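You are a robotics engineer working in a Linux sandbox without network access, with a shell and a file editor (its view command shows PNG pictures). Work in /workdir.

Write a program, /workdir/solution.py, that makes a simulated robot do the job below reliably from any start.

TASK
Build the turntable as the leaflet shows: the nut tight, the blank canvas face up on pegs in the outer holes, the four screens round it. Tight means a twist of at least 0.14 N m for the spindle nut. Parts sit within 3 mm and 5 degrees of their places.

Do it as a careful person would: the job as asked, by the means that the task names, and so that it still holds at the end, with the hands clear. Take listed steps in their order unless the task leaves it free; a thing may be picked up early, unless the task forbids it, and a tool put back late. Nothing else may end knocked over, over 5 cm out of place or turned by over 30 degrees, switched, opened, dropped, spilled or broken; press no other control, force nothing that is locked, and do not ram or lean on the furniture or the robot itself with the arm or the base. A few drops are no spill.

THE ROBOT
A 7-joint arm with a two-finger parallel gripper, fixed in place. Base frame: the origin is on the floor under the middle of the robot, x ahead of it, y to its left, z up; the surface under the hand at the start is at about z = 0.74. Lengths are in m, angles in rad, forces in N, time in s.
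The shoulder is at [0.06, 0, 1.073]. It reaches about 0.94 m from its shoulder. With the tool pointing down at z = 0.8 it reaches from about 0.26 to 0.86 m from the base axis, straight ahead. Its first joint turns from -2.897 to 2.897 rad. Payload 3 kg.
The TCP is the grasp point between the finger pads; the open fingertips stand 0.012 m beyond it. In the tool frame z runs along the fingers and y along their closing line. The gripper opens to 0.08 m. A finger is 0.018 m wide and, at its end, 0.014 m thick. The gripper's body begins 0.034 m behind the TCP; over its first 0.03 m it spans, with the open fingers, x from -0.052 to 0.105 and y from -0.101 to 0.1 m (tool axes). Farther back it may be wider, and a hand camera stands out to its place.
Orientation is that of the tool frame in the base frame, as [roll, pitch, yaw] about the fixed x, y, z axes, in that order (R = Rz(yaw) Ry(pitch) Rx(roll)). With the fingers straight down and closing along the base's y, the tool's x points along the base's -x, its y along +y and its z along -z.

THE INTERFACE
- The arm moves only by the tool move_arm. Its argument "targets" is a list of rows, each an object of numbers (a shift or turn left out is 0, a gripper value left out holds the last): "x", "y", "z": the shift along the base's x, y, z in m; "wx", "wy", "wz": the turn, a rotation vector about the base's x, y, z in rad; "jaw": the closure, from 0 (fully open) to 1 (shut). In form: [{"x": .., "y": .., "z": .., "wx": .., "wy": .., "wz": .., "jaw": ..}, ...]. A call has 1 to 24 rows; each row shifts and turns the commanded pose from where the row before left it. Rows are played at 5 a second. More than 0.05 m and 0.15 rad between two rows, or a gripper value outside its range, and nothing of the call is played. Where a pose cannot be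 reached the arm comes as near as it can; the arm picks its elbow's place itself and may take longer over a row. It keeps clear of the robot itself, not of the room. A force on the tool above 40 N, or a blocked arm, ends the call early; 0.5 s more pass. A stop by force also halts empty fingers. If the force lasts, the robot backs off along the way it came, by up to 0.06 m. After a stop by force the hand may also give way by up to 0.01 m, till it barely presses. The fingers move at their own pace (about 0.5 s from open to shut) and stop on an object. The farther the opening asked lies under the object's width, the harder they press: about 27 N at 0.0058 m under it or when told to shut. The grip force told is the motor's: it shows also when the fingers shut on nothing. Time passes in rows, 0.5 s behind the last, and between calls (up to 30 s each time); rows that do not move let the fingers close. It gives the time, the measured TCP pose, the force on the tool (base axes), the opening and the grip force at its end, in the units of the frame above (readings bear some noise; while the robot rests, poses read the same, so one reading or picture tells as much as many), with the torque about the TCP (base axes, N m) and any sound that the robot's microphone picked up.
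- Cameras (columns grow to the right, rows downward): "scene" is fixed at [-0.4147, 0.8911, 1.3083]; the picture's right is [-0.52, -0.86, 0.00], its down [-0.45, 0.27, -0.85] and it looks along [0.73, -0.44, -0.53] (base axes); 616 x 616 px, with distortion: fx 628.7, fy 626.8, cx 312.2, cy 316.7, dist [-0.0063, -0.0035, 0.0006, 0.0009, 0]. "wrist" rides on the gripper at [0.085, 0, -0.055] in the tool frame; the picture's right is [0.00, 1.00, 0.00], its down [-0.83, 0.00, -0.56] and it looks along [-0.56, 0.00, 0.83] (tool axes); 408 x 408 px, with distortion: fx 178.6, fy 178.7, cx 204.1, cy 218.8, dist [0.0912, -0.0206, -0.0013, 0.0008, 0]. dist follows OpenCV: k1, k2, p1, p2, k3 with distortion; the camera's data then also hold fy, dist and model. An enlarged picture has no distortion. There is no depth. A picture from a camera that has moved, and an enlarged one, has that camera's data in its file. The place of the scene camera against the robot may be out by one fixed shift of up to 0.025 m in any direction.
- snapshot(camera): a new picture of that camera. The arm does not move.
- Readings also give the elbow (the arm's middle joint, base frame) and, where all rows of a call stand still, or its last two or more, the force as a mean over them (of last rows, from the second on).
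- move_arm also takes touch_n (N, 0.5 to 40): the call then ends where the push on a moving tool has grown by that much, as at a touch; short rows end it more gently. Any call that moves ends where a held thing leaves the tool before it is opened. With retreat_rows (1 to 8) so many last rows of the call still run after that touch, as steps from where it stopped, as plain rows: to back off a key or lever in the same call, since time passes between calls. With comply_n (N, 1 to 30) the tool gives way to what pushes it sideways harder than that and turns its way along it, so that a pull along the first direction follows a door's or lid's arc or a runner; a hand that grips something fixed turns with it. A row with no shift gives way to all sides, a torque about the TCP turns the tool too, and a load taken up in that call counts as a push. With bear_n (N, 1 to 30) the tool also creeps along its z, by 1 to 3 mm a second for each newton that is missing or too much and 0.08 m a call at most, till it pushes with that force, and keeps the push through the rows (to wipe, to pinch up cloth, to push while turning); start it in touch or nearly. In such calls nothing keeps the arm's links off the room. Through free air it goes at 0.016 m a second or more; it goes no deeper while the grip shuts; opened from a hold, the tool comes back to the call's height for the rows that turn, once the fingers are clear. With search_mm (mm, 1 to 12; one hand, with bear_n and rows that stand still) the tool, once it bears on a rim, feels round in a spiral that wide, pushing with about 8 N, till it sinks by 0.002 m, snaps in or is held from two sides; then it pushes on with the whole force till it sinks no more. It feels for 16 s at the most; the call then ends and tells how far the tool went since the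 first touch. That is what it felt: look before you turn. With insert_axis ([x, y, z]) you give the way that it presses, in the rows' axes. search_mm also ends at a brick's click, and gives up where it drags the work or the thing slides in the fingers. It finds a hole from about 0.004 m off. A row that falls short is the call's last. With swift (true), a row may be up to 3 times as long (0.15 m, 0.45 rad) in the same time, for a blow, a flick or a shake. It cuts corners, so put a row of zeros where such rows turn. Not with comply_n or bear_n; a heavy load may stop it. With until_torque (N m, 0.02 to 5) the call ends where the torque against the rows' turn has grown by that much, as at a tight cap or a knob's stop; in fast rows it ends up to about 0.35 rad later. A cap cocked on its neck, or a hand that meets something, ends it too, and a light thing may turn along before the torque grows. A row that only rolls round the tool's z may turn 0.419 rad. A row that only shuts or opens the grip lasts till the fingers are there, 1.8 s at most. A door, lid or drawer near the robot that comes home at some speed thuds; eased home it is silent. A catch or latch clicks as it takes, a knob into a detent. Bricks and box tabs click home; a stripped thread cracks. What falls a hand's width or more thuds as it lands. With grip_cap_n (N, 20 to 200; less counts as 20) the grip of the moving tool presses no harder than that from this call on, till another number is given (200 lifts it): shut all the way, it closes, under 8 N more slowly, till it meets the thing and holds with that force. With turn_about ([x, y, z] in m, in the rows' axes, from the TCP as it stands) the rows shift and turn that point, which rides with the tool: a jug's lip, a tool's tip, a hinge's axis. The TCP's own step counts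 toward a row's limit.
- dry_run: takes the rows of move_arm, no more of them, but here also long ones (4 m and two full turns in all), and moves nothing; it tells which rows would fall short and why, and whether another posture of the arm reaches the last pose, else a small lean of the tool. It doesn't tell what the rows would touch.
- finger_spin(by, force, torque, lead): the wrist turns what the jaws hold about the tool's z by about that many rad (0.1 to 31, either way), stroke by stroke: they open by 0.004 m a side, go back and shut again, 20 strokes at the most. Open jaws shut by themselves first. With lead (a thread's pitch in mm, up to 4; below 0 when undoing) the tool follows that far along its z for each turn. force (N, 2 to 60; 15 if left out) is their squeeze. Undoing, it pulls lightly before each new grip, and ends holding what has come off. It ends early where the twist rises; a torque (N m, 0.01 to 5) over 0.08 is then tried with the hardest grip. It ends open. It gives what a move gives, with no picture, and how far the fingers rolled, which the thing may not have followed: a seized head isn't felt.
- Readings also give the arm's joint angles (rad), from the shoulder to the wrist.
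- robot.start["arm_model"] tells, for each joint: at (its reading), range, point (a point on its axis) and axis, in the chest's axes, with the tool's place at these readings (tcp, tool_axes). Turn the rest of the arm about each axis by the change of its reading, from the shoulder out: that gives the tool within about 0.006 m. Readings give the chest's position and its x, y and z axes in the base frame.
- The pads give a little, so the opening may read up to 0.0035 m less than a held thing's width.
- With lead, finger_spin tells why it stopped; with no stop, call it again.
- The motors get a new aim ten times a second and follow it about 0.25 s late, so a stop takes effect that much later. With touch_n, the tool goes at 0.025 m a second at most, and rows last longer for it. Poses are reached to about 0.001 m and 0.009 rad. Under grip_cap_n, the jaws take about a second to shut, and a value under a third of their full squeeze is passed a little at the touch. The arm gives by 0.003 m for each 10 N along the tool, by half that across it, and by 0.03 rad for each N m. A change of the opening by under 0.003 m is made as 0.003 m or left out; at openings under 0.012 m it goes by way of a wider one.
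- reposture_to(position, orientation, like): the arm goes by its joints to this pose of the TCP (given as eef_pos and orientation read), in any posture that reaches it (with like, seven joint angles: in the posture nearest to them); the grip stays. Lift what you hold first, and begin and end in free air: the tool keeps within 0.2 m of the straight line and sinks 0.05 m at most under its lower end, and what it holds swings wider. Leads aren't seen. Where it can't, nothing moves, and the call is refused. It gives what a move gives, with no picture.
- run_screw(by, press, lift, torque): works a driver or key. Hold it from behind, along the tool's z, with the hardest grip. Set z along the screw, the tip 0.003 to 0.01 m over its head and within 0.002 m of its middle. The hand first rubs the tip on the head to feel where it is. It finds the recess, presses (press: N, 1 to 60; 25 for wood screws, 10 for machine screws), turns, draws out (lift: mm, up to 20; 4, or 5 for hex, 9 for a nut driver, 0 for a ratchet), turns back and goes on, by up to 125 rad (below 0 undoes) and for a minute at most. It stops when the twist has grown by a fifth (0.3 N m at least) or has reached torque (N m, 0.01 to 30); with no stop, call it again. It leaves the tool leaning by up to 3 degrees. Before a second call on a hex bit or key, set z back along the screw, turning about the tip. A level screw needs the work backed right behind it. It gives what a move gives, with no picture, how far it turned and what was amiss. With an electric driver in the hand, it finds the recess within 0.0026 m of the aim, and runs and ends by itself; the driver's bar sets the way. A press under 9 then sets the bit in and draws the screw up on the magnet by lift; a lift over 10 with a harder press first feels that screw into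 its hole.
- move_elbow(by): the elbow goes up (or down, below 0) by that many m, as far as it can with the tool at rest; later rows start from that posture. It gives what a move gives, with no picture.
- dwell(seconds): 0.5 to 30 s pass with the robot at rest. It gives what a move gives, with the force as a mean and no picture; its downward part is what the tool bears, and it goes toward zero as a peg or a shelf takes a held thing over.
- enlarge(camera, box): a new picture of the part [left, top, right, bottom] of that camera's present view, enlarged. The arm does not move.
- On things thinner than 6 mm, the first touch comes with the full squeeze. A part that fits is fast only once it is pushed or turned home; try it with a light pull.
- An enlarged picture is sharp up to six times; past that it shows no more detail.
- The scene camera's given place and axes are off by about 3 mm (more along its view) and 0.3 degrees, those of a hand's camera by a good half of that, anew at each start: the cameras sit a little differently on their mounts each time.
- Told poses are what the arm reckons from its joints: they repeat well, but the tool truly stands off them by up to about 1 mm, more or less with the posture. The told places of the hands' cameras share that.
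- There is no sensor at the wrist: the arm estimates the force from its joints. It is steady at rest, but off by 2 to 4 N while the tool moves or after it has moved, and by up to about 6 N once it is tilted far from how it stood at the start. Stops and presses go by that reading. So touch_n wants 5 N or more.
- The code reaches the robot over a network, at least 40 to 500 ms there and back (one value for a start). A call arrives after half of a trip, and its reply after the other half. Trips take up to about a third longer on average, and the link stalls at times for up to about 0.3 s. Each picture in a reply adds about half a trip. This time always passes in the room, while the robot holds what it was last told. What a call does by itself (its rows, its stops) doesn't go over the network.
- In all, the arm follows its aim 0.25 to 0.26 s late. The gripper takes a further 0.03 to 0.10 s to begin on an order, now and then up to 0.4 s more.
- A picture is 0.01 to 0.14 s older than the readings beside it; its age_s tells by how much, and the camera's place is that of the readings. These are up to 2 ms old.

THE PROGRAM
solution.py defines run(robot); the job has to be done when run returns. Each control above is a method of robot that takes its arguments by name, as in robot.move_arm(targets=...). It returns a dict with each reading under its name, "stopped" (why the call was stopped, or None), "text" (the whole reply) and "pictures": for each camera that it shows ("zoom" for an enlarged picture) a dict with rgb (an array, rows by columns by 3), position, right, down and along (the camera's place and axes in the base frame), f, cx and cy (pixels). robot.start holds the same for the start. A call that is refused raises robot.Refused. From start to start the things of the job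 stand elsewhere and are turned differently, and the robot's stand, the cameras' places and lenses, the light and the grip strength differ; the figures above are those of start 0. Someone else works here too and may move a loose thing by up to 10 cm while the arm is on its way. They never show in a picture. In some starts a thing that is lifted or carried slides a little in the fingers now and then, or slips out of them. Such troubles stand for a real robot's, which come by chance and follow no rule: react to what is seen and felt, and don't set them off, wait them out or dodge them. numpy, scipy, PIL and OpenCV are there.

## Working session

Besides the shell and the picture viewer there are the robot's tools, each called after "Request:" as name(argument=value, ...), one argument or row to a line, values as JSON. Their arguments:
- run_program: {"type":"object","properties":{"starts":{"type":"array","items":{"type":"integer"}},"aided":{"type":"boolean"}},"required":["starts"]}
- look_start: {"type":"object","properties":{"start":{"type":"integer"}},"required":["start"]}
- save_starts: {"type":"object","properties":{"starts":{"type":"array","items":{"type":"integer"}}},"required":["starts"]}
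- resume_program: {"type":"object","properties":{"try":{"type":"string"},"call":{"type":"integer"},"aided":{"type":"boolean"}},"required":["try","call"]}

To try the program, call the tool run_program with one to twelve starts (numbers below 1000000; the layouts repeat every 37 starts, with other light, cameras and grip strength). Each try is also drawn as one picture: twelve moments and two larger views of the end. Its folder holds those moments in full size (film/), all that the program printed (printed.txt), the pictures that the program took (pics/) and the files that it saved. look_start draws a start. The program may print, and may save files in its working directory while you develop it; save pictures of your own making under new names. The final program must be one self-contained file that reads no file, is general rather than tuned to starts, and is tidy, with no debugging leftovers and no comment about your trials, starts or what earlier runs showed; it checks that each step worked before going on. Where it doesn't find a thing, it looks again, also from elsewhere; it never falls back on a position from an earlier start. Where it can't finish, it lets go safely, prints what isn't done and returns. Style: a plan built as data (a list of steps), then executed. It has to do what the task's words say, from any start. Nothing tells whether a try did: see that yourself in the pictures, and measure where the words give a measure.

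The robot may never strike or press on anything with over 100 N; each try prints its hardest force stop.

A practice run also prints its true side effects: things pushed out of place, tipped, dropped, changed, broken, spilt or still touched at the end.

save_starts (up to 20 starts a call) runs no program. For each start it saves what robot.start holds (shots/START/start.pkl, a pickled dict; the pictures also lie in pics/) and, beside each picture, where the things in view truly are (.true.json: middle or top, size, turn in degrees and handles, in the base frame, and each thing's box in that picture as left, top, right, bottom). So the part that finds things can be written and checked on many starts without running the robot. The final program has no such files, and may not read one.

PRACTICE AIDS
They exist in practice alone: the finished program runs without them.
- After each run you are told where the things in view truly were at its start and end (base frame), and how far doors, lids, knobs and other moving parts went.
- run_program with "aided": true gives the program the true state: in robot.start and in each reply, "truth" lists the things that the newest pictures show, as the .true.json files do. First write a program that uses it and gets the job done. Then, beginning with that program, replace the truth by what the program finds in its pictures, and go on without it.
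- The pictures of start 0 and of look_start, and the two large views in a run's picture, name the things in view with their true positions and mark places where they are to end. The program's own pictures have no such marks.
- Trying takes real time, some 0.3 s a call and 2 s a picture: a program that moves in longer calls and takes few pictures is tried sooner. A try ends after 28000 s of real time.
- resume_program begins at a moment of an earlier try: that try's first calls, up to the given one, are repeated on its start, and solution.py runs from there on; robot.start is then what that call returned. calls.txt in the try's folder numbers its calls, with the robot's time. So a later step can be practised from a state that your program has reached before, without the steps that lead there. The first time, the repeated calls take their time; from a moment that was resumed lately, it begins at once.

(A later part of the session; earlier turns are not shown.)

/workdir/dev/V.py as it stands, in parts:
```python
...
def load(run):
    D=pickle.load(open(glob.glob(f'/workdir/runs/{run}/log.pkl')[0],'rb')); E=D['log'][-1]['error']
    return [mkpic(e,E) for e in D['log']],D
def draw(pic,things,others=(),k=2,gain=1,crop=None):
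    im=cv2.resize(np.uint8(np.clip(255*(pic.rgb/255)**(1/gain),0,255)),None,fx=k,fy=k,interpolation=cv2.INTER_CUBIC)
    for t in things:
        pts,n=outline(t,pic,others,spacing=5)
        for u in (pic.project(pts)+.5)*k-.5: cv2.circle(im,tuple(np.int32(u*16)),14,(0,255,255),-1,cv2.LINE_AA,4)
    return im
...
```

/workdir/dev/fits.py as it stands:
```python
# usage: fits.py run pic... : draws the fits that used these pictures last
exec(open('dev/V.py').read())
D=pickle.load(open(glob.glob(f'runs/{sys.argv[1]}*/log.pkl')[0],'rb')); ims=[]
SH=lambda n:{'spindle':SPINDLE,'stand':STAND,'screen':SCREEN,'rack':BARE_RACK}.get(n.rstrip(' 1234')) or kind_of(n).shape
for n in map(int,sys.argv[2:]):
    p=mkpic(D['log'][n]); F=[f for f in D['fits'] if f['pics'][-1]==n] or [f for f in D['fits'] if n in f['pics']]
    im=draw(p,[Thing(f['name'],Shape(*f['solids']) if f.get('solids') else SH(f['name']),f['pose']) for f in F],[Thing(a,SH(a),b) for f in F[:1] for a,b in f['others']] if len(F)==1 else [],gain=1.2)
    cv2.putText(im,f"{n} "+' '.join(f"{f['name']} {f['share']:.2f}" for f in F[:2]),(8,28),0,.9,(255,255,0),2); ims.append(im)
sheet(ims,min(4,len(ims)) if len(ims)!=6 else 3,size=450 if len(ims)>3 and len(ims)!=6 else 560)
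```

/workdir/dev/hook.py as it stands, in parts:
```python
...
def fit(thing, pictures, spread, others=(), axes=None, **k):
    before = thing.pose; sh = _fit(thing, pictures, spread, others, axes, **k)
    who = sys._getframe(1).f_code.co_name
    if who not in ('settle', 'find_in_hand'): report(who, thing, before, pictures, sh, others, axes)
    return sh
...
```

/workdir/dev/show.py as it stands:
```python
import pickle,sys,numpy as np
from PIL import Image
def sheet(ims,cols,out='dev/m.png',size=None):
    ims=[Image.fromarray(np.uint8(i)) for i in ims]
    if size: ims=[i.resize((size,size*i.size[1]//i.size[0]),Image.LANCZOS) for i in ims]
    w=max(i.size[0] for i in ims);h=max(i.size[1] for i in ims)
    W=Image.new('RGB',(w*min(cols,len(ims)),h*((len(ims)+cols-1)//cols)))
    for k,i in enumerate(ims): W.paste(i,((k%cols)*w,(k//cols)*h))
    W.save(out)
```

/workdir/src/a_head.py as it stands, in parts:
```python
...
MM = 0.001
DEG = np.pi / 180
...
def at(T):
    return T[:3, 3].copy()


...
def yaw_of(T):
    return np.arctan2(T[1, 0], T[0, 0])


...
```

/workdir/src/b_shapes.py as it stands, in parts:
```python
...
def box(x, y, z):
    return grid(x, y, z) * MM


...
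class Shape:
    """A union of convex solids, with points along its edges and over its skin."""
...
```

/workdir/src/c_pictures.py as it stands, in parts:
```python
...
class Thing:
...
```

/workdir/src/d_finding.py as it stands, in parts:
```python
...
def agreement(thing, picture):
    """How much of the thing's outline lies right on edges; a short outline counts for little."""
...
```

```bash
cd /workdir; sed -n 12,40p runs/027_start5/trace.txt | grep -v check_n | cut -c1-190; python dev/fits.py 027_start5 43 47 49 55 57 58 59 60
```

```text
  85.7 c68 aim spindle p37 sh 0.50 d [-0.   0.1  0.2] [-0.  0. -0.] at [0.3553 0.4262 0.7407] 
  89.5 c70 see_load slide ring p38 sh 0.69 d [-0.2 -0.   0.2] [ 0.  -0.2 -0. ] at [0.3548 0.4263 0.8224] | true-est [ 0.2 -0.3 -0.4] tilt 1
  89.5 c71 aim spindle p39 sh 0.48 d [-0.  -0.   0.2] [-0.  0. -0.] at [0.3553 0.4262 0.7407] 
 100.4 c76 lower left 0.4
 105.0 c80 sits slide ring p40 sh 0.79 d [-0.3 -0.6  0.7] [ 0.  -0.2  0. ] at [0.355  0.4256 0.7553] | true-est [ 1.   0.4 -1.3] tilt 0
 115.2 c87 take hub p42 sh 0.60 d [-0.6 -0.7  0. ] [-0.   0.   0.1] at [0.4828 0.2539 0.7407] | true-est [-0.8  0.1 -0.7] tilt 0
 118.2 c89 take hub p43 sh 0.57 d [-0.1  0.1  0.4] [-0.  0.  0.] at [0.4828 0.2538 0.7411] | true-est [-0.8  0.2 -1.1] tilt 0
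 135.4 c101 see_load hub p44 sh 0.63 d [-0.6 -0.1  0.6] [-0.1  0.3  0. ] at [0.4823 0.2542 0.77  ] | true-est [-0.3 -0.2 -0. ] tilt 0
 135.4 c101 take hub lean 0 cost 0.3 w 0.057 F 28.1
 145.7 c106 see_load hub p45 sh 0.62 d [ 0. -0.  0.] [-0.  0. -0.] at [0.3551 0.4263 0.8523] | true-est [ 0.8 -0.4 -0.3] tilt 0
 145.7 c107 aim spindle p46 sh 0.60 d [0.  0.2 0. ] [-0.  0. -0.] at [0.3552 0.4263 0.7406] 
 151.5 c110 see_load hub p47 sh 0.63 d [ 0. -0. -0.] [0. 0. 0.] at [0.356  0.4258 0.8227] | true-est [ 0.1  0.2 -0.7] tilt 1
 151.5 c111 aim spindle p48 sh 0.51 d [ 0. -0.  0.] [-0. -0.  0.] at [0.3552 0.4264 0.7405] 
 162.0 c115 lower left 0.0
 166.8 c119 sits hub p49 sh 0.61 d [ 0.3 -0.6  0.3] [-0.1  0.  -0. ] at [0.3555 0.4257 0.7668] | true-est [ 0.5  0.2 -0.8] tilt 0
 176.6 c126 take yellow arm p51 sh 0.66 d [ 0.9 -1.2  0.2] [-0.  -0.  -0.1] at [0.7968 0.2363 0.7403] | true-est [ 0.2 -0.3 -0.3] tilt 0
 179.5 c128 take yellow arm p52 sh 0.66 d [-0.1 -0.   0. ] [-0. -0. -0.] at [0.7968 0.2362 0.7403] | true-est [ 0.2 -0.2 -0.3] tilt 0
 190.7 c136 see_load yellow arm p53 sh 0.64 d [-0.3 -0.2  0.1] [-0.2 -0.2 -0.1] at [0.7969 0.2363 0.7703] | true-est [ 0.1 -0.3 -0.3] tilt 0
 190.7 c136 take yellow arm lean 0 cost 0.6 w 0.0234 F 27.5
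 200.3 c141 see_load yellow arm p54 sh 0.68 d [ 0.4  0.  -0.3] [-0.1  0.3  0. ] at [0.3129 0.4681 0.8525] | true-est [ 1.  -0.1 -0.5] tilt 0
 200.3 c142 aim hub p55 sh 0.60 d [-0.1 -0.3  0.1] [-0.   0.  -0.1] at [0.3554 0.4261 0.7666] | true-est [ 0.6 -0.1 -0.6] tilt 0
 204.2 c144 see_load yellow arm p56 sh 0.64 d [-0.  0. -0.] [0. 0. 0.] at [0.3554 0.426  0.8228] | true-est [ 0.6 -0.  -0.8] tilt 0
 204.2 c145 aim hub p57 sh 0.55 d [ 0.1 -0.1 -0. ] [-0.  0.  0.] at [0.3555 0.4261 0.7665] | true-est [ 0.5 -0.1 -0.5] tilt 0
 215.9 c151     move_arm {'stopped': 'stopped in row 11: the force on the tool changed by as much '} tcp [0.3257 0.3977 0.7942] F [0.8, -0.3, 0.4] w 0.0235
 215.9 c151 lower left -0.3
 220.5 c155 sits yellow arm p58 sh 0.31 d [-0.7  0.1 -0.5] [-0.9 -0.9  0.8] at [0.3548 0.4262 0.78  ] | true-est [ 0.3 -0.3 -0. ] tilt 0
```

View /workdir/dev/m.png

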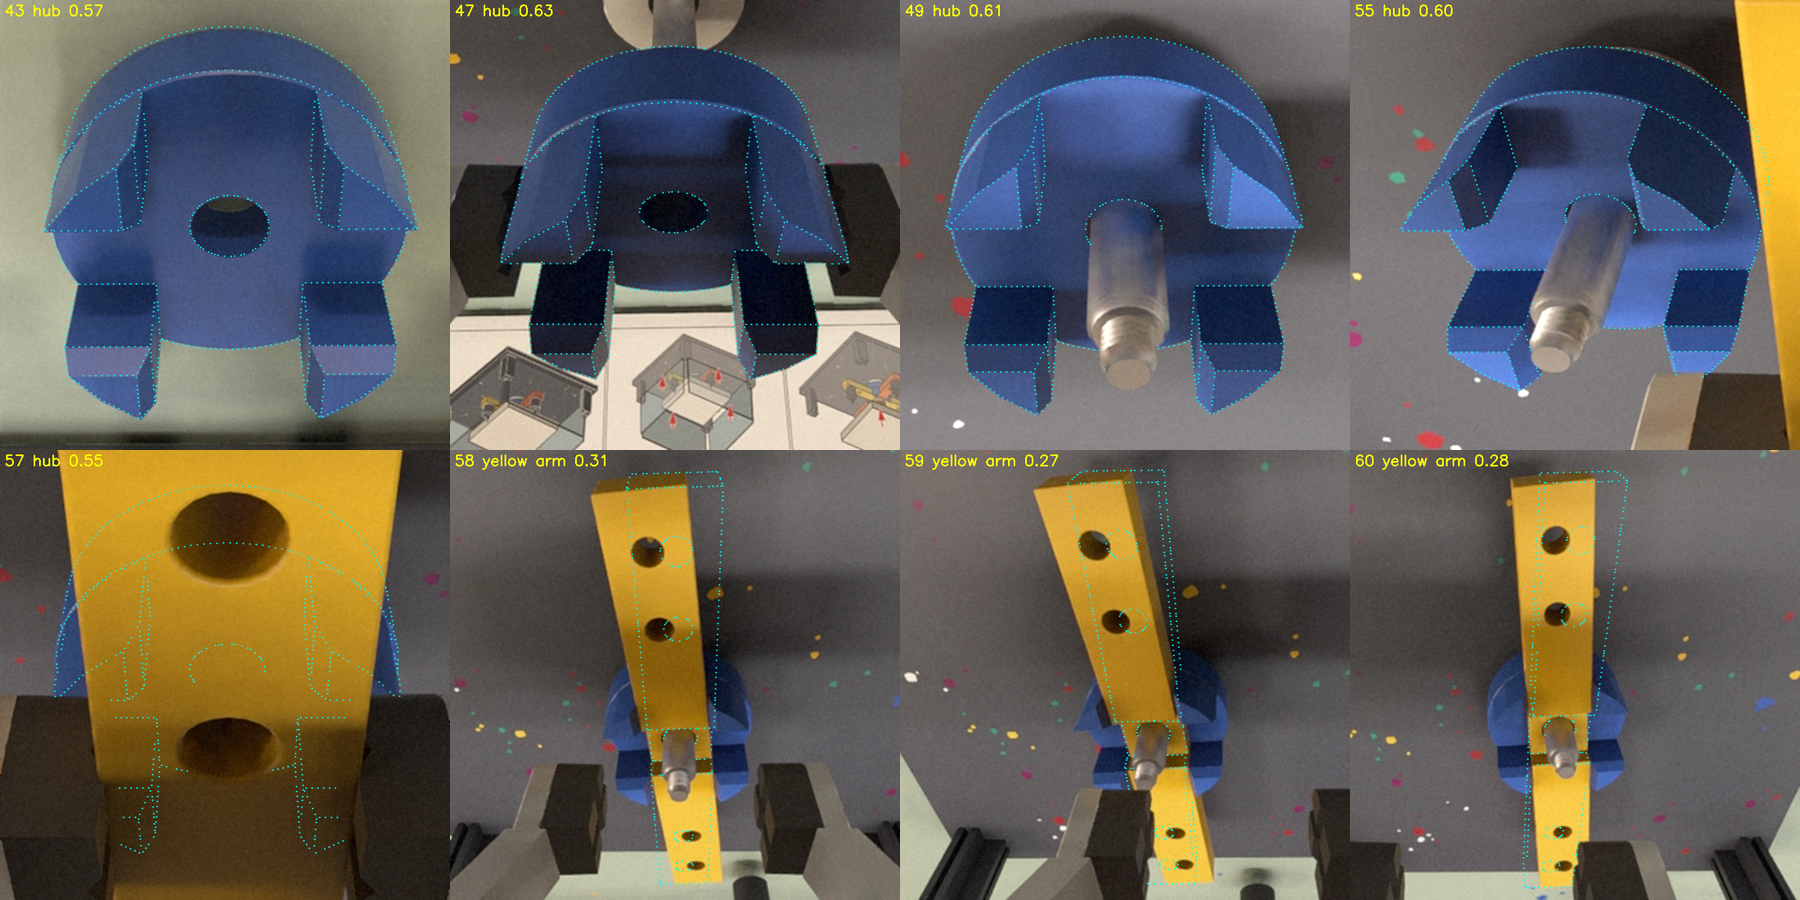

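```bash
cd /workdir; grep "screen\|rack\|aim base\|left" runs/027_start9/trace.txt | grep -v look_over | sed -n '/rack/,$p' | head -22 | cut -c1-170;  grep "screen\|rack\|aim base\|left" runs/027_start1/trace.txt | grep -v look_over | sed -n '/rack/,$p' | head -30 | cut -c1-170
```

```text
 791.5 c457 find_screens rack p133 sh 0.48 d [-1.7  0.6 -0.2] [-0.   0.  -0.2] at [0.4978 0.5617 0.7461] | true-est [ 0.2 15.3  0.4] tilt 1
 795.0 c460 take screen 1 p134 sh 0.78 d [-0.3  0.2  0. ] [ 0.1 -0.  -0. ] at [0.498  0.5135 0.7462] | true-est [-0.  -0.6  0.3] tilt 1
 796.8 c462 take screen 1 p135 sh 0.81 d [-0.7  1.8  0.1] [ 1. -0.  0.] at [0.4987 0.5117 0.7463] | true-est [-0.7  0.3  0.2] tilt 1
 805.8 c469 see_load screen 1 p136 sh 0.76 d [-0.2  0.  -0.5] [-0.  -0.6  0.1] at [0.4978 0.5109 0.7767] | true-est [-0.3 -0.2 -1.2] tilt 1
 805.8 c469 take screen 1 lean 0 cost 2.9 w 0.0031 F 41.1
 811.5 c473 see_load screen 1 p137 sh 0.85 d [ 0.2  0.  -0.4] [-0.   0.1  0. ] at [0.5438 0.2703 0.8428] | true-est [-0.6  0.7 -1.3] tilt 1
 811.5 c475 aim base p139 sh 0.59 d [-0.1 -0.2  0. ] [ 0. -0.  0.] at [0.5378 0.146  0.7398] | true-est [0.2 1.  3.7] tilt 0
 814.4 c477 see_load screen 1 p140 sh 0.87 d [ 0.1  0.  -0.2] [-0. -0.  0.] at [0.543  0.2704 0.8144] | true-est [-0.9  0.6 -1.9] tilt 1
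 814.4 c479 aim base p142 sh 0.56 d [-0.1  0.1  0. ] [ 0. -0.  0.] at [0.5378 0.1461 0.7397] | true-est [0.2 0.9 3.8] tilt 0
 825.5 c485 lower left 2.3
 826.8 c486 lower left 1.9
 834.3 c492 sits screen 1 p143 sh 0.63 d [ 0.9  0.6 -0.9] [ 0.3 -0.1 -0. ] at [0.544  0.2709 0.7528] | true-est [-0.9 -0.6  1.7] tilt 0
 838.2 c495 take screen 2 p144 sh 0.80 d [ 2.2  2.3 -0.1] [ 0.7 -0.  -0.1] at [0.4955 0.5434 0.746 ] | true-est [ 2.5 -1.   0.5] tilt 1
 840.0 c497 take screen 2 p145 sh 0.65 d [ 5.5  0.  -0. ] [ 0.2  0.  -0.1] at [0.49   0.5434 0.746 ] | true-est [ 8.  -1.2  0.5] tilt 1
 850.1 c505 see_load screen 2 p146 sh 0.78 d [ 8.1  0.  -1.4] [-0.1 -0.1  0.1] at [0.4983 0.543  0.777 ] | true-est [-0.5  0.1 -1.5] tilt 1
 854.1 c506 lower left 1.3
 858.3 c509 !! take the screen 2 slid in the fingers
 892.8 c548 take screen 2 p171 sh 0.73 d [ 1.3  1.3 -0. ] [-0. -0. -0.] at [0.4887 0.5421 0.746 ] | true-est [10.3  1.1  0.5] tilt 0
 894.7 c550 take screen 2 p172 sh 0.72 d [-3.3  0.3  0.1] [0.2 0.  0. ] at [0.492  0.5418 0.7462] | true-est [7.  1.2 0.3] tilt 0
 903.0 c556 see_load screen 2 p173 sh 0.77 d [ 6.5  0.  -8.7] [-0.1  0.2  0.1] at [0.4987 0.541  0.7848] | true-est [-0.4 -0.3 -1.3] tilt 1
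 907.0 c557 lower left 2.6
 911.2 c560 !! take the screen 2 slid in the fingers
 784.9 c496 find_screens rack p159 sh 0.50 d [-2.  -0.5  0.6] [-0.  0.  0.] at [-0.0103  0.7847  0.7467] | true-est [-9.7 10.3 -0.2] tilt 1
 787.8 c499 take screen 1 p160 sh 0.86 d [ 1.  -1.3 -0.1] [-0.7  0.   0. ] at [0.0252 0.7505 0.7466] | true-est [ 0.3 -1.  -0.1] tilt 1
 789.5 c501 take screen 1 p161 sh 0.84 d [-0.7 -0.4 -0.1] [-0.2  0.   0. ] at [0.025  0.7497 0.7465] | true-est [ 0.7 -0.3  0. ] tilt 1
 797.0 c507 see_load screen 1 p162 sh 0.80 d [0.1 0.  0.6] [-0.2 -0.2  0.1] at [0.0246 0.7501 0.7764] | true-est [-0.  -0.2 -0.9] tilt 1
 797.0 c507 take screen 1 lean 0 cost 2.9 w 0.0029 F 42.2
 802.7 c511 see_load screen 1 p163 sh 0.95 d [-0.  -0.   0.1] [ 0.1  0.2 -0. ] at [0.1922 0.5727 0.8433] | true-est [ 0.1 -0.  -0.8] tilt 1
 802.7 c513 aim base p165 sh 0.78 d [0.1 0.1 0.7] [0. 0. 0.] at [0.2796 0.4853 0.7405] | true-est [ 0.4 -0.3  3. ] tilt 0
 805.3 c515 see_load screen 1 p166 sh 0.91 d [0.5 0.  1.3] [ 0.2  1.5 -0.1] at [0.1896 0.5715 0.8112] | true-est [1.2 1.4 2.3] tilt 1
 805.3 c517 aim base p168 sh 0.76 d [-0.1 -0.   0.7] [0. 0. 0.] at [0.2796 0.4852 0.7406] | true-est [ 0.4 -0.2  2.9] tilt 0
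 811.7 c521 lower left 40.4
 813.0 c522 lower left 38.3
 819.1 c528 see_load screen 1 p169 sh 0.89 d [-0.4 -0.  -1. ] [-0.3 -3.3  0. ] at [0.196  0.5778 0.8475] | true-est [ 0.1 -0.4  0.1] tilt 3
 819.1 c530 aim base p171 sh 0.79 d [-0.1  0.1  0.7] [0. 0. 0.] at [0.2795 0.4853 0.7406] | true-est [ 0.5 -0.3  2.9] tilt 0
 822.8 c533 see_load screen 1 p172 sh 0.95 d [ 0.1  0.  -0.2] [ 0.  0. -0.] at [0.1925 0.5728 0.8143] | true-est [ 0.5  0.  -0.8] tilt 0
 822.8 c535 aim base p174 sh 0.72 d [ 0.1 -0.   0.5] [ 0. -0. -0.] at [0.2796 0.4853 0.7404] | true-est [ 0.4 -0.3  3.1] tilt 0
 829.0 c537 lower left 0.2
 834.7 c542 sits screen 1 p175 sh 0.71 d [ 0.   1.1 -0.2] [ 0.3  0.2 -0.1] at [0.1922 0.5746 0.7536] | true-est [ 0.7 -0.4  0.9] tilt 0
 838.8 c545 take screen 2 p176 sh 0.87 d [ 3.5 -4.7 -0. ] [-0.4 -0.   0. ] at [0.0068 0.7726 0.7467] | true-est [-2.5 -1.8 -0.1] tilt 1
 840.5 c547 take screen 2 p177 sh 0.81 d [-3.2  0.3  0. ] [ 0.2 -0.  -0. ] at [0.0043 0.7705 0.7467] | true-est [-0.1  0.3 -0.2] tilt 1
 854.1 c559 see_load screen 2 p178 sh 0.80 d [-0.1  0.   0.5] [-0.2 -0.   0.1] at [0.0041 0.7711 0.776 ] | true-est [-0.1 -0.2 -0.5] tilt 0
 854.1 c559 take screen 2 lean 0 cost 3.2 w 0.0029 F 41.8
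 865.5 c565 see_load screen 2 p179 sh 0.96 d [-0.1 -0.   0.3] [0.1 0.2 0. ] at [0.3667 0.3966 0.844 ] | true-est [ 0.6 -0.7 -0.5] tilt 0
 865.5 c567 aim base p181 sh 0.76 d [ 0.1 -0.1  0.8] [-0.   0.  -0.1] at [0.2797 0.4854 0.7406] | true-est [ 0.3 -0.4  2.9] tilt 0
 868.1 c569 see_load screen 2 p182 sh 0.90 d [0.5 0.  1. ] [ 0.2  1.5 -0.1] at [0.3649 0.3951 0.8112] | true-est [0.9 1.  2.3] tilt 1
 868.1 c571 aim base p184 sh 0.77 d [0.1 0.  1. ] [-0.  0. -0.] at [0.2798 0.4854 0.7409] | true-est [ 0.2 -0.4  2.6] tilt 0
 876.5 c577 lower left 41.9
 877.8 c578 lower left 40.1
 884.0 c584 see_load screen 2 p185 sh 0.91 d [-0.4 -0.  -1.3] [-0.2 -2.   0. ] at [0.369  0.3999 0.846 ] | true-est [ 0.1 -0.5 -0.5] tilt 2
 884.0 c586 aim base p187 sh 0.74 d [-0.1  0.   0.6] [-0.  0. -0.] at [0.2797 0.4854 0.7405] | true-est [ 0.3 -0.4  3. ] tilt 0
 886.7 c588 see_load screen 2 p188 sh 0.95 d [0.7 0.1 0.9] [ 0.1 -0.5 -0. ] at [0.3678 0.3971 0.8134] | true-est [ 0.7 -0.   0.1] tilt 0
```

```bash
cd /workdir; python dev/fits.py 027_start9 144 145 146 137 && cp dev/m.png /tmp/a.png; python dev/fits.py 027_start1 163 166 182 188 && cp dev/m.png /tmp/b.png; python dev/fits.py 027_start12 193 209 219 233; python - <<'E'
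import cv2,numpy as np
cv2.imwrite('/workdir/dev/m.png',np.vstack([cv2.imread(f) for f in ('/tmp/a.png','/tmp/b.png','/workdir/dev/m.png')]))
E
```

```text
Traceback (most recent call last):
  File "/workdir/dev/fits.py", line 6, in <module>
    p=mkpic(D['log'][n]); F=[f for f in D['fits'] if f['pics'][-1]==n] or [f for f in D['fits'] if n in f['pics']]
            ~~~~~~~~^^^
IndexError: list index out of range
[ WARN:0@0.027] global loadsave.cpp:275 findDecoder imread_('/tmp/b.png'): can't open/read file: check file path/integrity
Traceback (most recent call last):
  File "<stdin>", line 2, in <module>
ValueError: all the input arrays must have same number of dimensions, but the array at index 0 has 3 dimension(s) and the array at index 1 has 2 dimension(s)
```

View /workdir/dev/m.png

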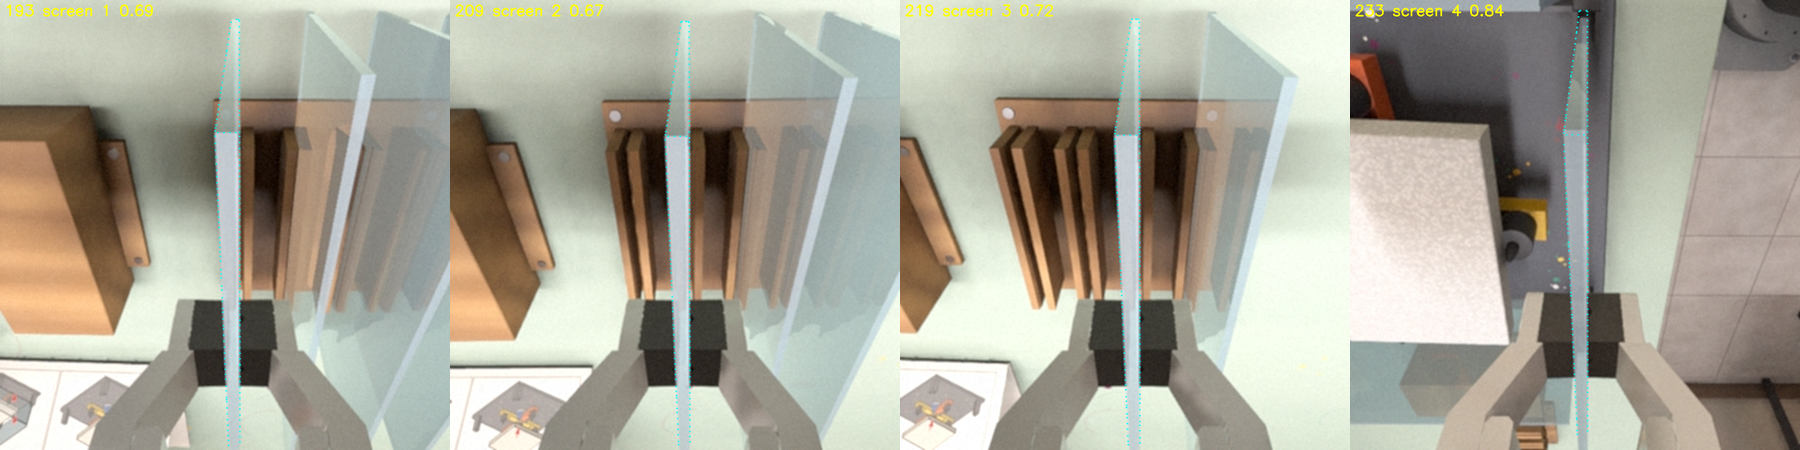

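```bash
cd /workdir; sed -i "s#{sys.argv\[1\]}\*/log#{sys.argv[1]}/log#" dev/fits.py; python dev/fits.py 027_start1 163 166 182 188; python - <<'E'
import cv2,numpy as np
cv2.imwrite('/workdir/dev/m.png',np.vstack([cv2.imread(f) for f in ('/tmp/a.png','/workdir/dev/m.png')]))
E
```

```text
(no output)
```

View /workdir/dev/m.png

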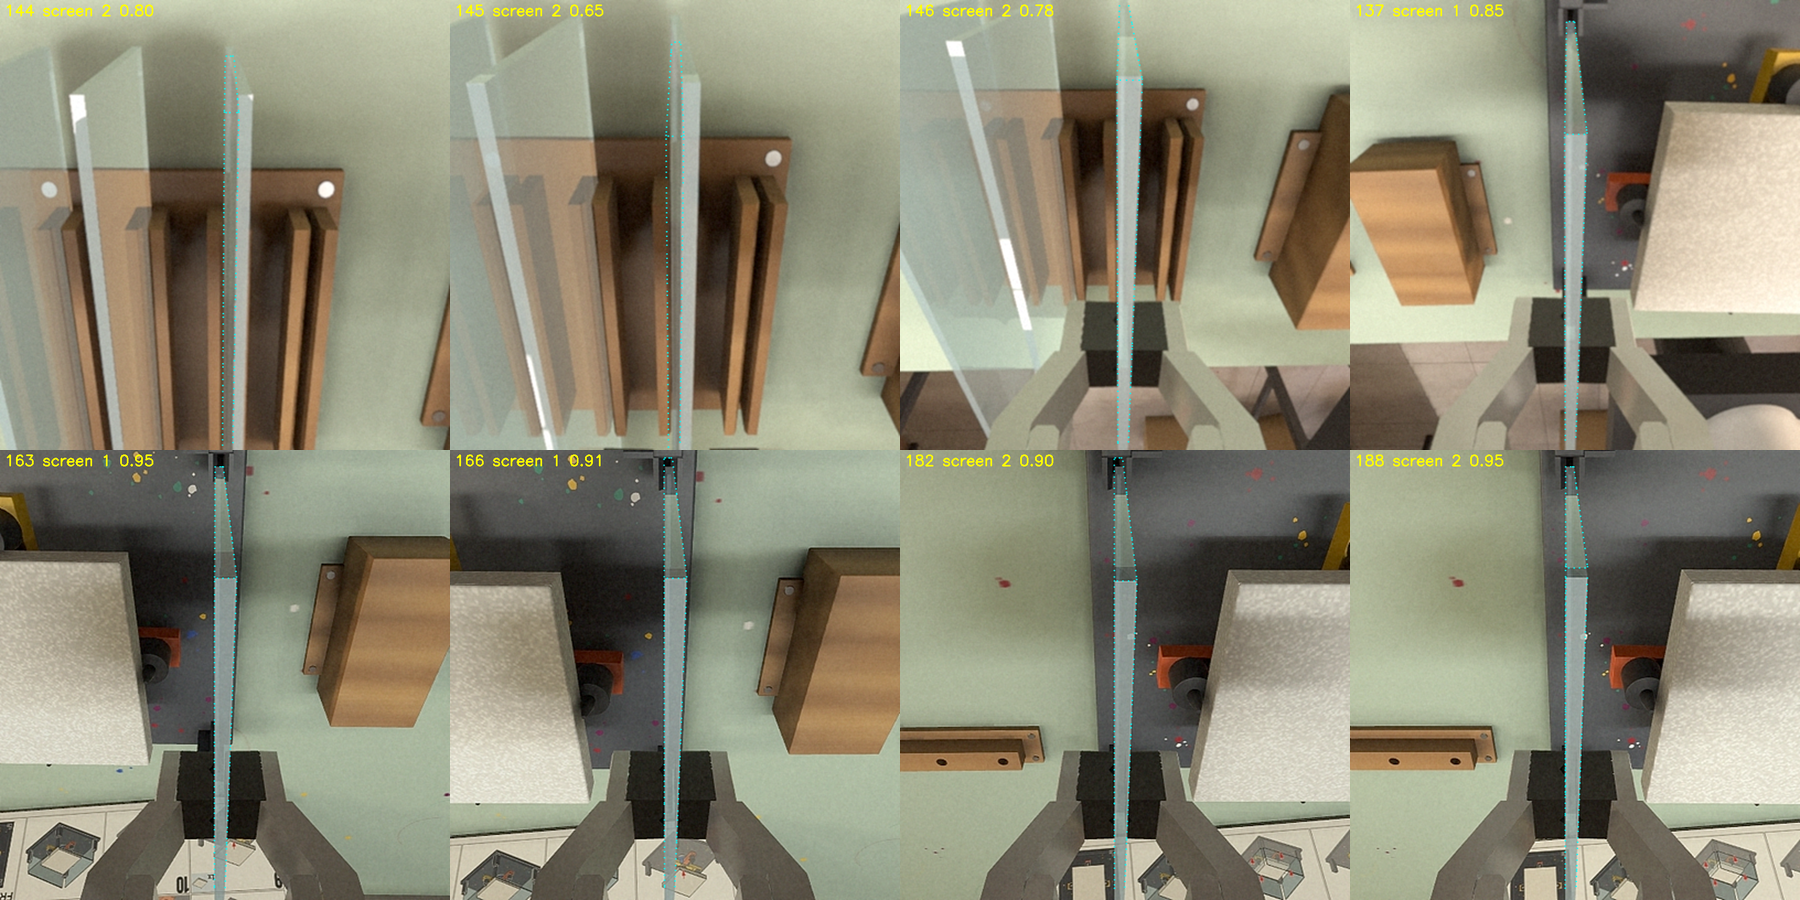

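```bash
cd /workdir; cat > /tmp/t.py <<'E'
exec(open('dev/V.py').read())
def rack(px=75,py=63,wx=60,gap=2.5,th=4,h=28,ph=6):
    return Shape(box((-px,px),(-py,py),(-ph,0)),*[box((-wx,wx),(y+s*gap,y+s*(gap+th)),(0,h)) for y in(-48,-16,16,48) for s in(-1,1)],pitch=4*MM)
C=[]
for run in ('027_start9','027_start1','027_start0','027_start10','027_start12'):
    P,D=load(run); T=dict(D['things'])['rack']
    ns=[f['pics'][-1] for f in D['fits'] if f['name'] in('screen 3','screen 4') and f['who']=='take'][-4:]
    C.append((T,[P[n] for n in ns]))
def ev(**k):
    S=rack(**k); tot=0
    for i,(T,ps) in enumerate(C):
        t=Thing('r',S,T); fit(t,ps,np.r_[3*MM,3*MM,.3*MM,0,0,.02],reaches=(6,4,3,2)); tot+=np.mean([agreement(t,p) for p in ps]); R[i]=t
    return tot/len(C)
R={}
k=dict(px=75,py=63,wx=60,gap=2.5,th=4,h=28)
print(ev(**k))
sheet([draw(C[i][1][j],[R[i]]) for i in (0,1) for j in (2,3)],4,size=480)
E
python /tmp/t.py
```

```text
0.22807350998307646
```

View /workdir/dev/m.png

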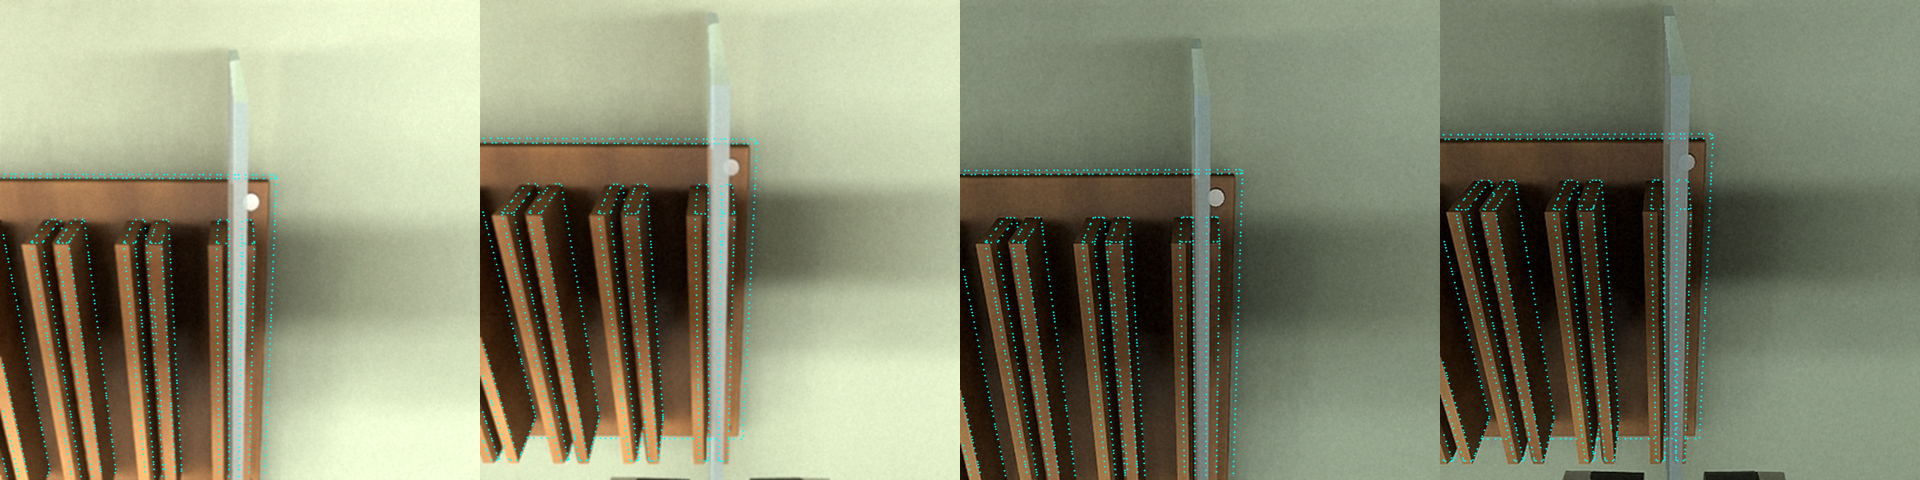

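```bash
cd /workdir; sed -i '$d' /tmp/t.py; sed -i '$d' /tmp/t.py; cat >> /tmp/t.py <<'E'
k=dict(px=73,py=61,wx=60,gap=2,th=5,h=28)
best=ev(**k); print(best)
for st in (1,.4):
  for rep in range(2):
    for n in k:
        for s in (1,-1):
            while True:
                q={**k,n:k[n]+s*st*(.5 if n in('gap','th') else 1)}; v=ev(**q)
                if v>best+.001: best,k=v,q
                else: break
    print(k,best,flush=True)
ev(**k)
for i in R: print(at(R[i].pose),yaw_of(R[i].pose)/DEG,at(C[i][0]))
sheet([draw(C[i][1][j],[R[i]]) for i in (0,1) for j in (2,3)],4,size=480)
E
time OMP_NUM_THREADS=1 python /tmp/t.py
```

```text
0.2828927226556205
{'px': 73, 'py': 61, 'wx': 60, 'gap': 2, 'th': 6.0, 'h': 30} 0.3568140383328849
{'px': 74, 'py': 62, 'wx': 60, 'gap': 2, 'th': 6.0, 'h': 30} 0.4130727131761791
{'px': 73.6, 'py': 62, 'wx': 60, 'gap': 2, 'th': 6.0, 'h': 30} 0.415615492603216
{'px': 73.6, 'py': 62, 'wx': 60, 'gap': 2, 'th': 6.0, 'h': 30} 0.415615492603216
[0.4979 0.5597 0.7459] -0.11044794215024643 [0.4978 0.5617 0.7461]
[-0.0088  0.7836  0.7466] 44.94969162033378 [-0.0103  0.7847  0.7467]
[0.063  0.7127 0.746 ] 44.9536066067323 [0.0622 0.7139 0.7462]
[0.0263 0.7486 0.7465] 45.05559370755375 [0.0245 0.7496 0.7471]
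[-0.0087  0.7828  0.7458] 45.04654727243839 [-0.0102  0.7841  0.7462]
real	1m8.151s
user	1m7.171s
sys	0m0.964s
```

View /workdir/dev/m.png

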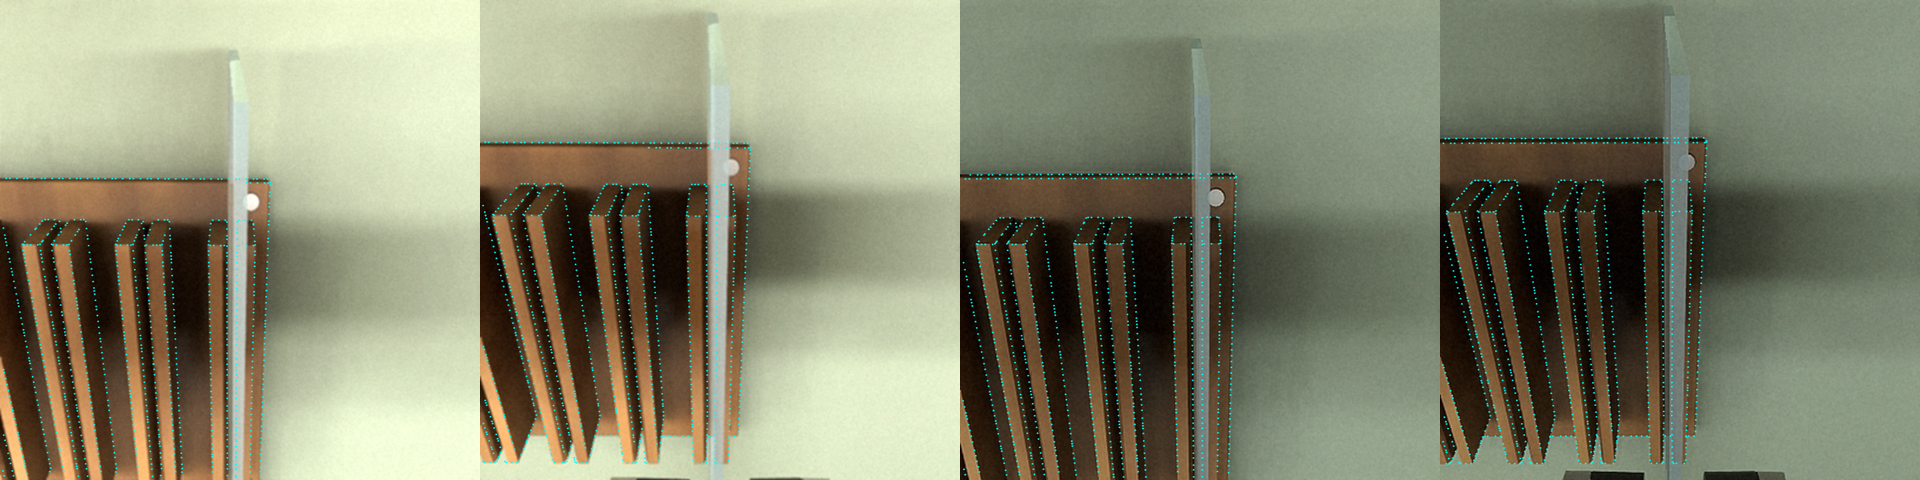

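```bash
cd /workdir; python dev/fits.py 027_start9 78 79 81 85 && cp dev/m.png /tmp/a.png; python dev/fits.py 027_start2 88 89 90 91; python - <<'E'
import cv2,numpy as np
cv2.imwrite('/workdir/dev/m.png',np.vstack([cv2.imread(f) for f in ('/tmp/a.png','/workdir/dev/m.png')]))
E
grep -v check_n runs/027_start2/trace.txt | cut -c1-200 | sed -n 3,22p; grep -v check_n runs/027_start11/trace.txt | cut -c1-330 | tail -n 14
```

```text
  37.4 c51 take slide ring p33 sh 0.74 d [-1.1 -2.   1.3] [-0. -0.  0.] at [0.5163 0.2447 0.7411] | true-est [-0.3  0.3 -1.1] tilt 0
  39.4 c53 take slide ring p34 sh 0.68 d [ 0.4 -0.1 -0.5] [0. 0. 0.] at [0.5166 0.2446 0.7405] | true-est [-0.6  0.4 -0.5] tilt 0
  47.2 c59     move_arm {'stopped': 'stopped in row 5: the held thing left the tool; the commande'} tcp [0.517  0.2448 0.7846] F [-0.8, 0.0, -1.3] w 0.0
  47.2 c59 !! take the slide ring has left the fingers
  66.9 c93 look_over_table leaflet[0.61  0.652] holder[0.758 0.318] rack[0.167 0.753] stand[0.285 0.635] canvas[0.285 0.635] yellow arm[0.656 0.222] orange arm[0.68 0.16] hub[0.89  0.176] slide ring[0
  79.3 c97 take slide ring p60 sh 0.75 d [-1.2 -2.2  1.4] [-0. -0.  0.] at [0.5217 0.246  0.7411] | true-est [-0.7 -0.  -1.1] tilt 0
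  81.3 c99 take slide ring p61 sh 0.62 d [-0.1  0.   0. ] [ 0. -0.  0.] at [0.5216 0.246  0.7412] | true-est [-0.6 -0.  -1.2] tilt 0
  87.0 c104 see_load slide ring p62 sh 0.72 d [ 0.4 -0.   0.5] [0.2 0.2 0.1] at [0.5214 0.2451 0.7711] | true-est [-0.4  0.9 -1.1] tilt 0
  87.0 c104 take slide ring lean 0 cost 0.3 w 0.04 F 26.2
  91.3 c106     reposture_to {'stopped': 'the held thing left the tool; the commanded pose is now the '} tcp [0.4587 0.465  0.8884] F [0.0, 0.1, -0.3] w 0.0
  91.3 c106 !! travel the arm was the held thing left the tool; the commanded pose is now the measured one
 110.9 c140 look_over_table leaflet[0.61  0.652] holder[0.758 0.318] rack[0.167 0.753] stand[0.285 0.635] canvas[0.285 0.635] yellow arm[0.656 0.222] orange arm[0.68 0.16] hub[0.89  0.176] slide ring[
 124.6 c144 take slide ring p87 sh 0.95 d [-1.8  0.4  1.3] [-0. -0. -0.] at [0.4587 0.4618 0.7552] | true-est [-0.7 -0.8 -1.2] tilt 0
 126.2 c146 take slide ring p88 sh 0.90 d [-0.1  0.2  0.3] [ 0. -0.  0.] at [0.4585 0.4616 0.7555] | true-est [-0.5 -0.6 -1.5] tilt 0
 134.1 c153 see_load slide ring p89 sh 0.81 d [0.4 0.  0.3] [-0.1 -0.3 -0. ] at [0.4592 0.4617 0.7856] | true-est [-1.2 -0.7 -1.6] tilt 0
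 134.1 c153 take slide ring lean -42 cost 4.2 w 0.04 F 26.2
 140.3 c158 see_load slide ring p90 sh 0.79 d [0. 0. 0.] [-0.1  0.  -0.1] at [0.459  0.4625 0.8527] | true-est [-0.  -0.5 -1.7] tilt 0
 140.3 c159 aim spindle p91 sh 0.00 d [-4.2 -0.1  0. ] [ 0. -0. -0.] at [0.4559 0.4596 0.7402] 
 153.9 c165 lower left -0.4
 183.8 c203 look_over_table leaflet[0.61  0.652] holder[0.758 0.318] rack[0.167 0.753] stand[0.285 0.635] canvas[0.285 0.635] yellow arm[0.656 0.222] orange arm[0.68 0.16] hub[0.89  0.176] slide ring[
 170.6 c146 lower left 1.2
 174.6 c150 sits yellow arm p59 sh 0.60 d [-0.6 -0.4  1.4] [-0.1 -0.1  0.5] at [0.2749 0.495  0.7804] | true-est [ 0.1 -0.  -0.4] tilt 0
 179.0 c154 take nut p61 sh 0.35 d [1.4 3.3 0. ] [-0.  0. -0.] at [0.5885 0.1259 0.74  ] | true-est [-0.5  0.1  0.9] tilt 0
 181.1 c156 take nut p62 sh 0.33 d [-0.   0.  -0.2] [-0.  0. -0.] at [0.5885 0.1259 0.7398] | true-est [-0.5  0.1  1.1] tilt 0
 192.4 c166 see_load nut p63 sh 0.50 d [ 0.5 -0.1 -0.4] [-0.4 -0.5 -0. ] at [0.5878 0.1255 0.77  ] | true-est [ 0.2  0.5 -0.1] tilt 1
 192.4 c166 take nut lean 0 cost 0.2 w 0.0292 F 36.8
 197.7 c170 see_load nut p64 sh 0.46 d [-0. -0.  0.] [-0.2 -0.1 -0. ] at [0.4728 0.2796 0.7995] | true-est [0.2 0.4 0.4] tilt 0
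 199.9 c172 see_load nut p65 sh 0.47 d [0. 0. 0.] [-0.1  0.1 -0. ] at [0.4731 0.2796 0.7705] | true-est [-0.1  0.4  0.4] tilt 0
 204.4 c174     move_arm {'stopped': 'stopped in row 8: the force on the tool changed by as much a'} tcp [0.474  0.2809 0.7548] F [-0.4, 0.5, 1.9] w 0.0292
 204.4 c174 lower left 0.2
 229.0 c211 look_over_table leaflet[0.393 0.768] holder[0.579 0.353] rack[-0.009  0.787] stand[0.11  0.667] canvas[0.11  0.667] orange arm[0.532 0.106] nut[0.473 0.28 ] collar[0.389 0.349] peg 1[0.575 0.257] peg 2[0.56  0.372] peg 3[0.319 0.26 ] peg 4[0.707 0.335]
 257.4 c245 look_over_table leaflet[0.393 0.768] holder[0.579 0.353] rack[-0.009  0.787] stand[0.11  0.667] canvas[0.11  0.667] orange arm[0.532 0.106] nut[0.473 0.28 ] collar[0.389 0.349] peg 1[0.319 0.26 ] peg 2[0.56  0.372] peg 3[0.575 0.257] peg 4[0.707 0.335]
 289.2 c280 look_over_table leaflet[0.393 0.768] holder[0.579 0.353] rack[-0.009  0.787] stand[0.11  0.667] canvas[0.11  0.667] orange arm[0.532 0.106] nut[0.473 0.28 ] collar[0.389 0.349] peg 1[0.319 0.26 ] peg 2[0.56  0.372] peg 3[0.575 0.257] peg 4[0.707 0.335]
 289.2 c280 cpu 51.883733998000004
```

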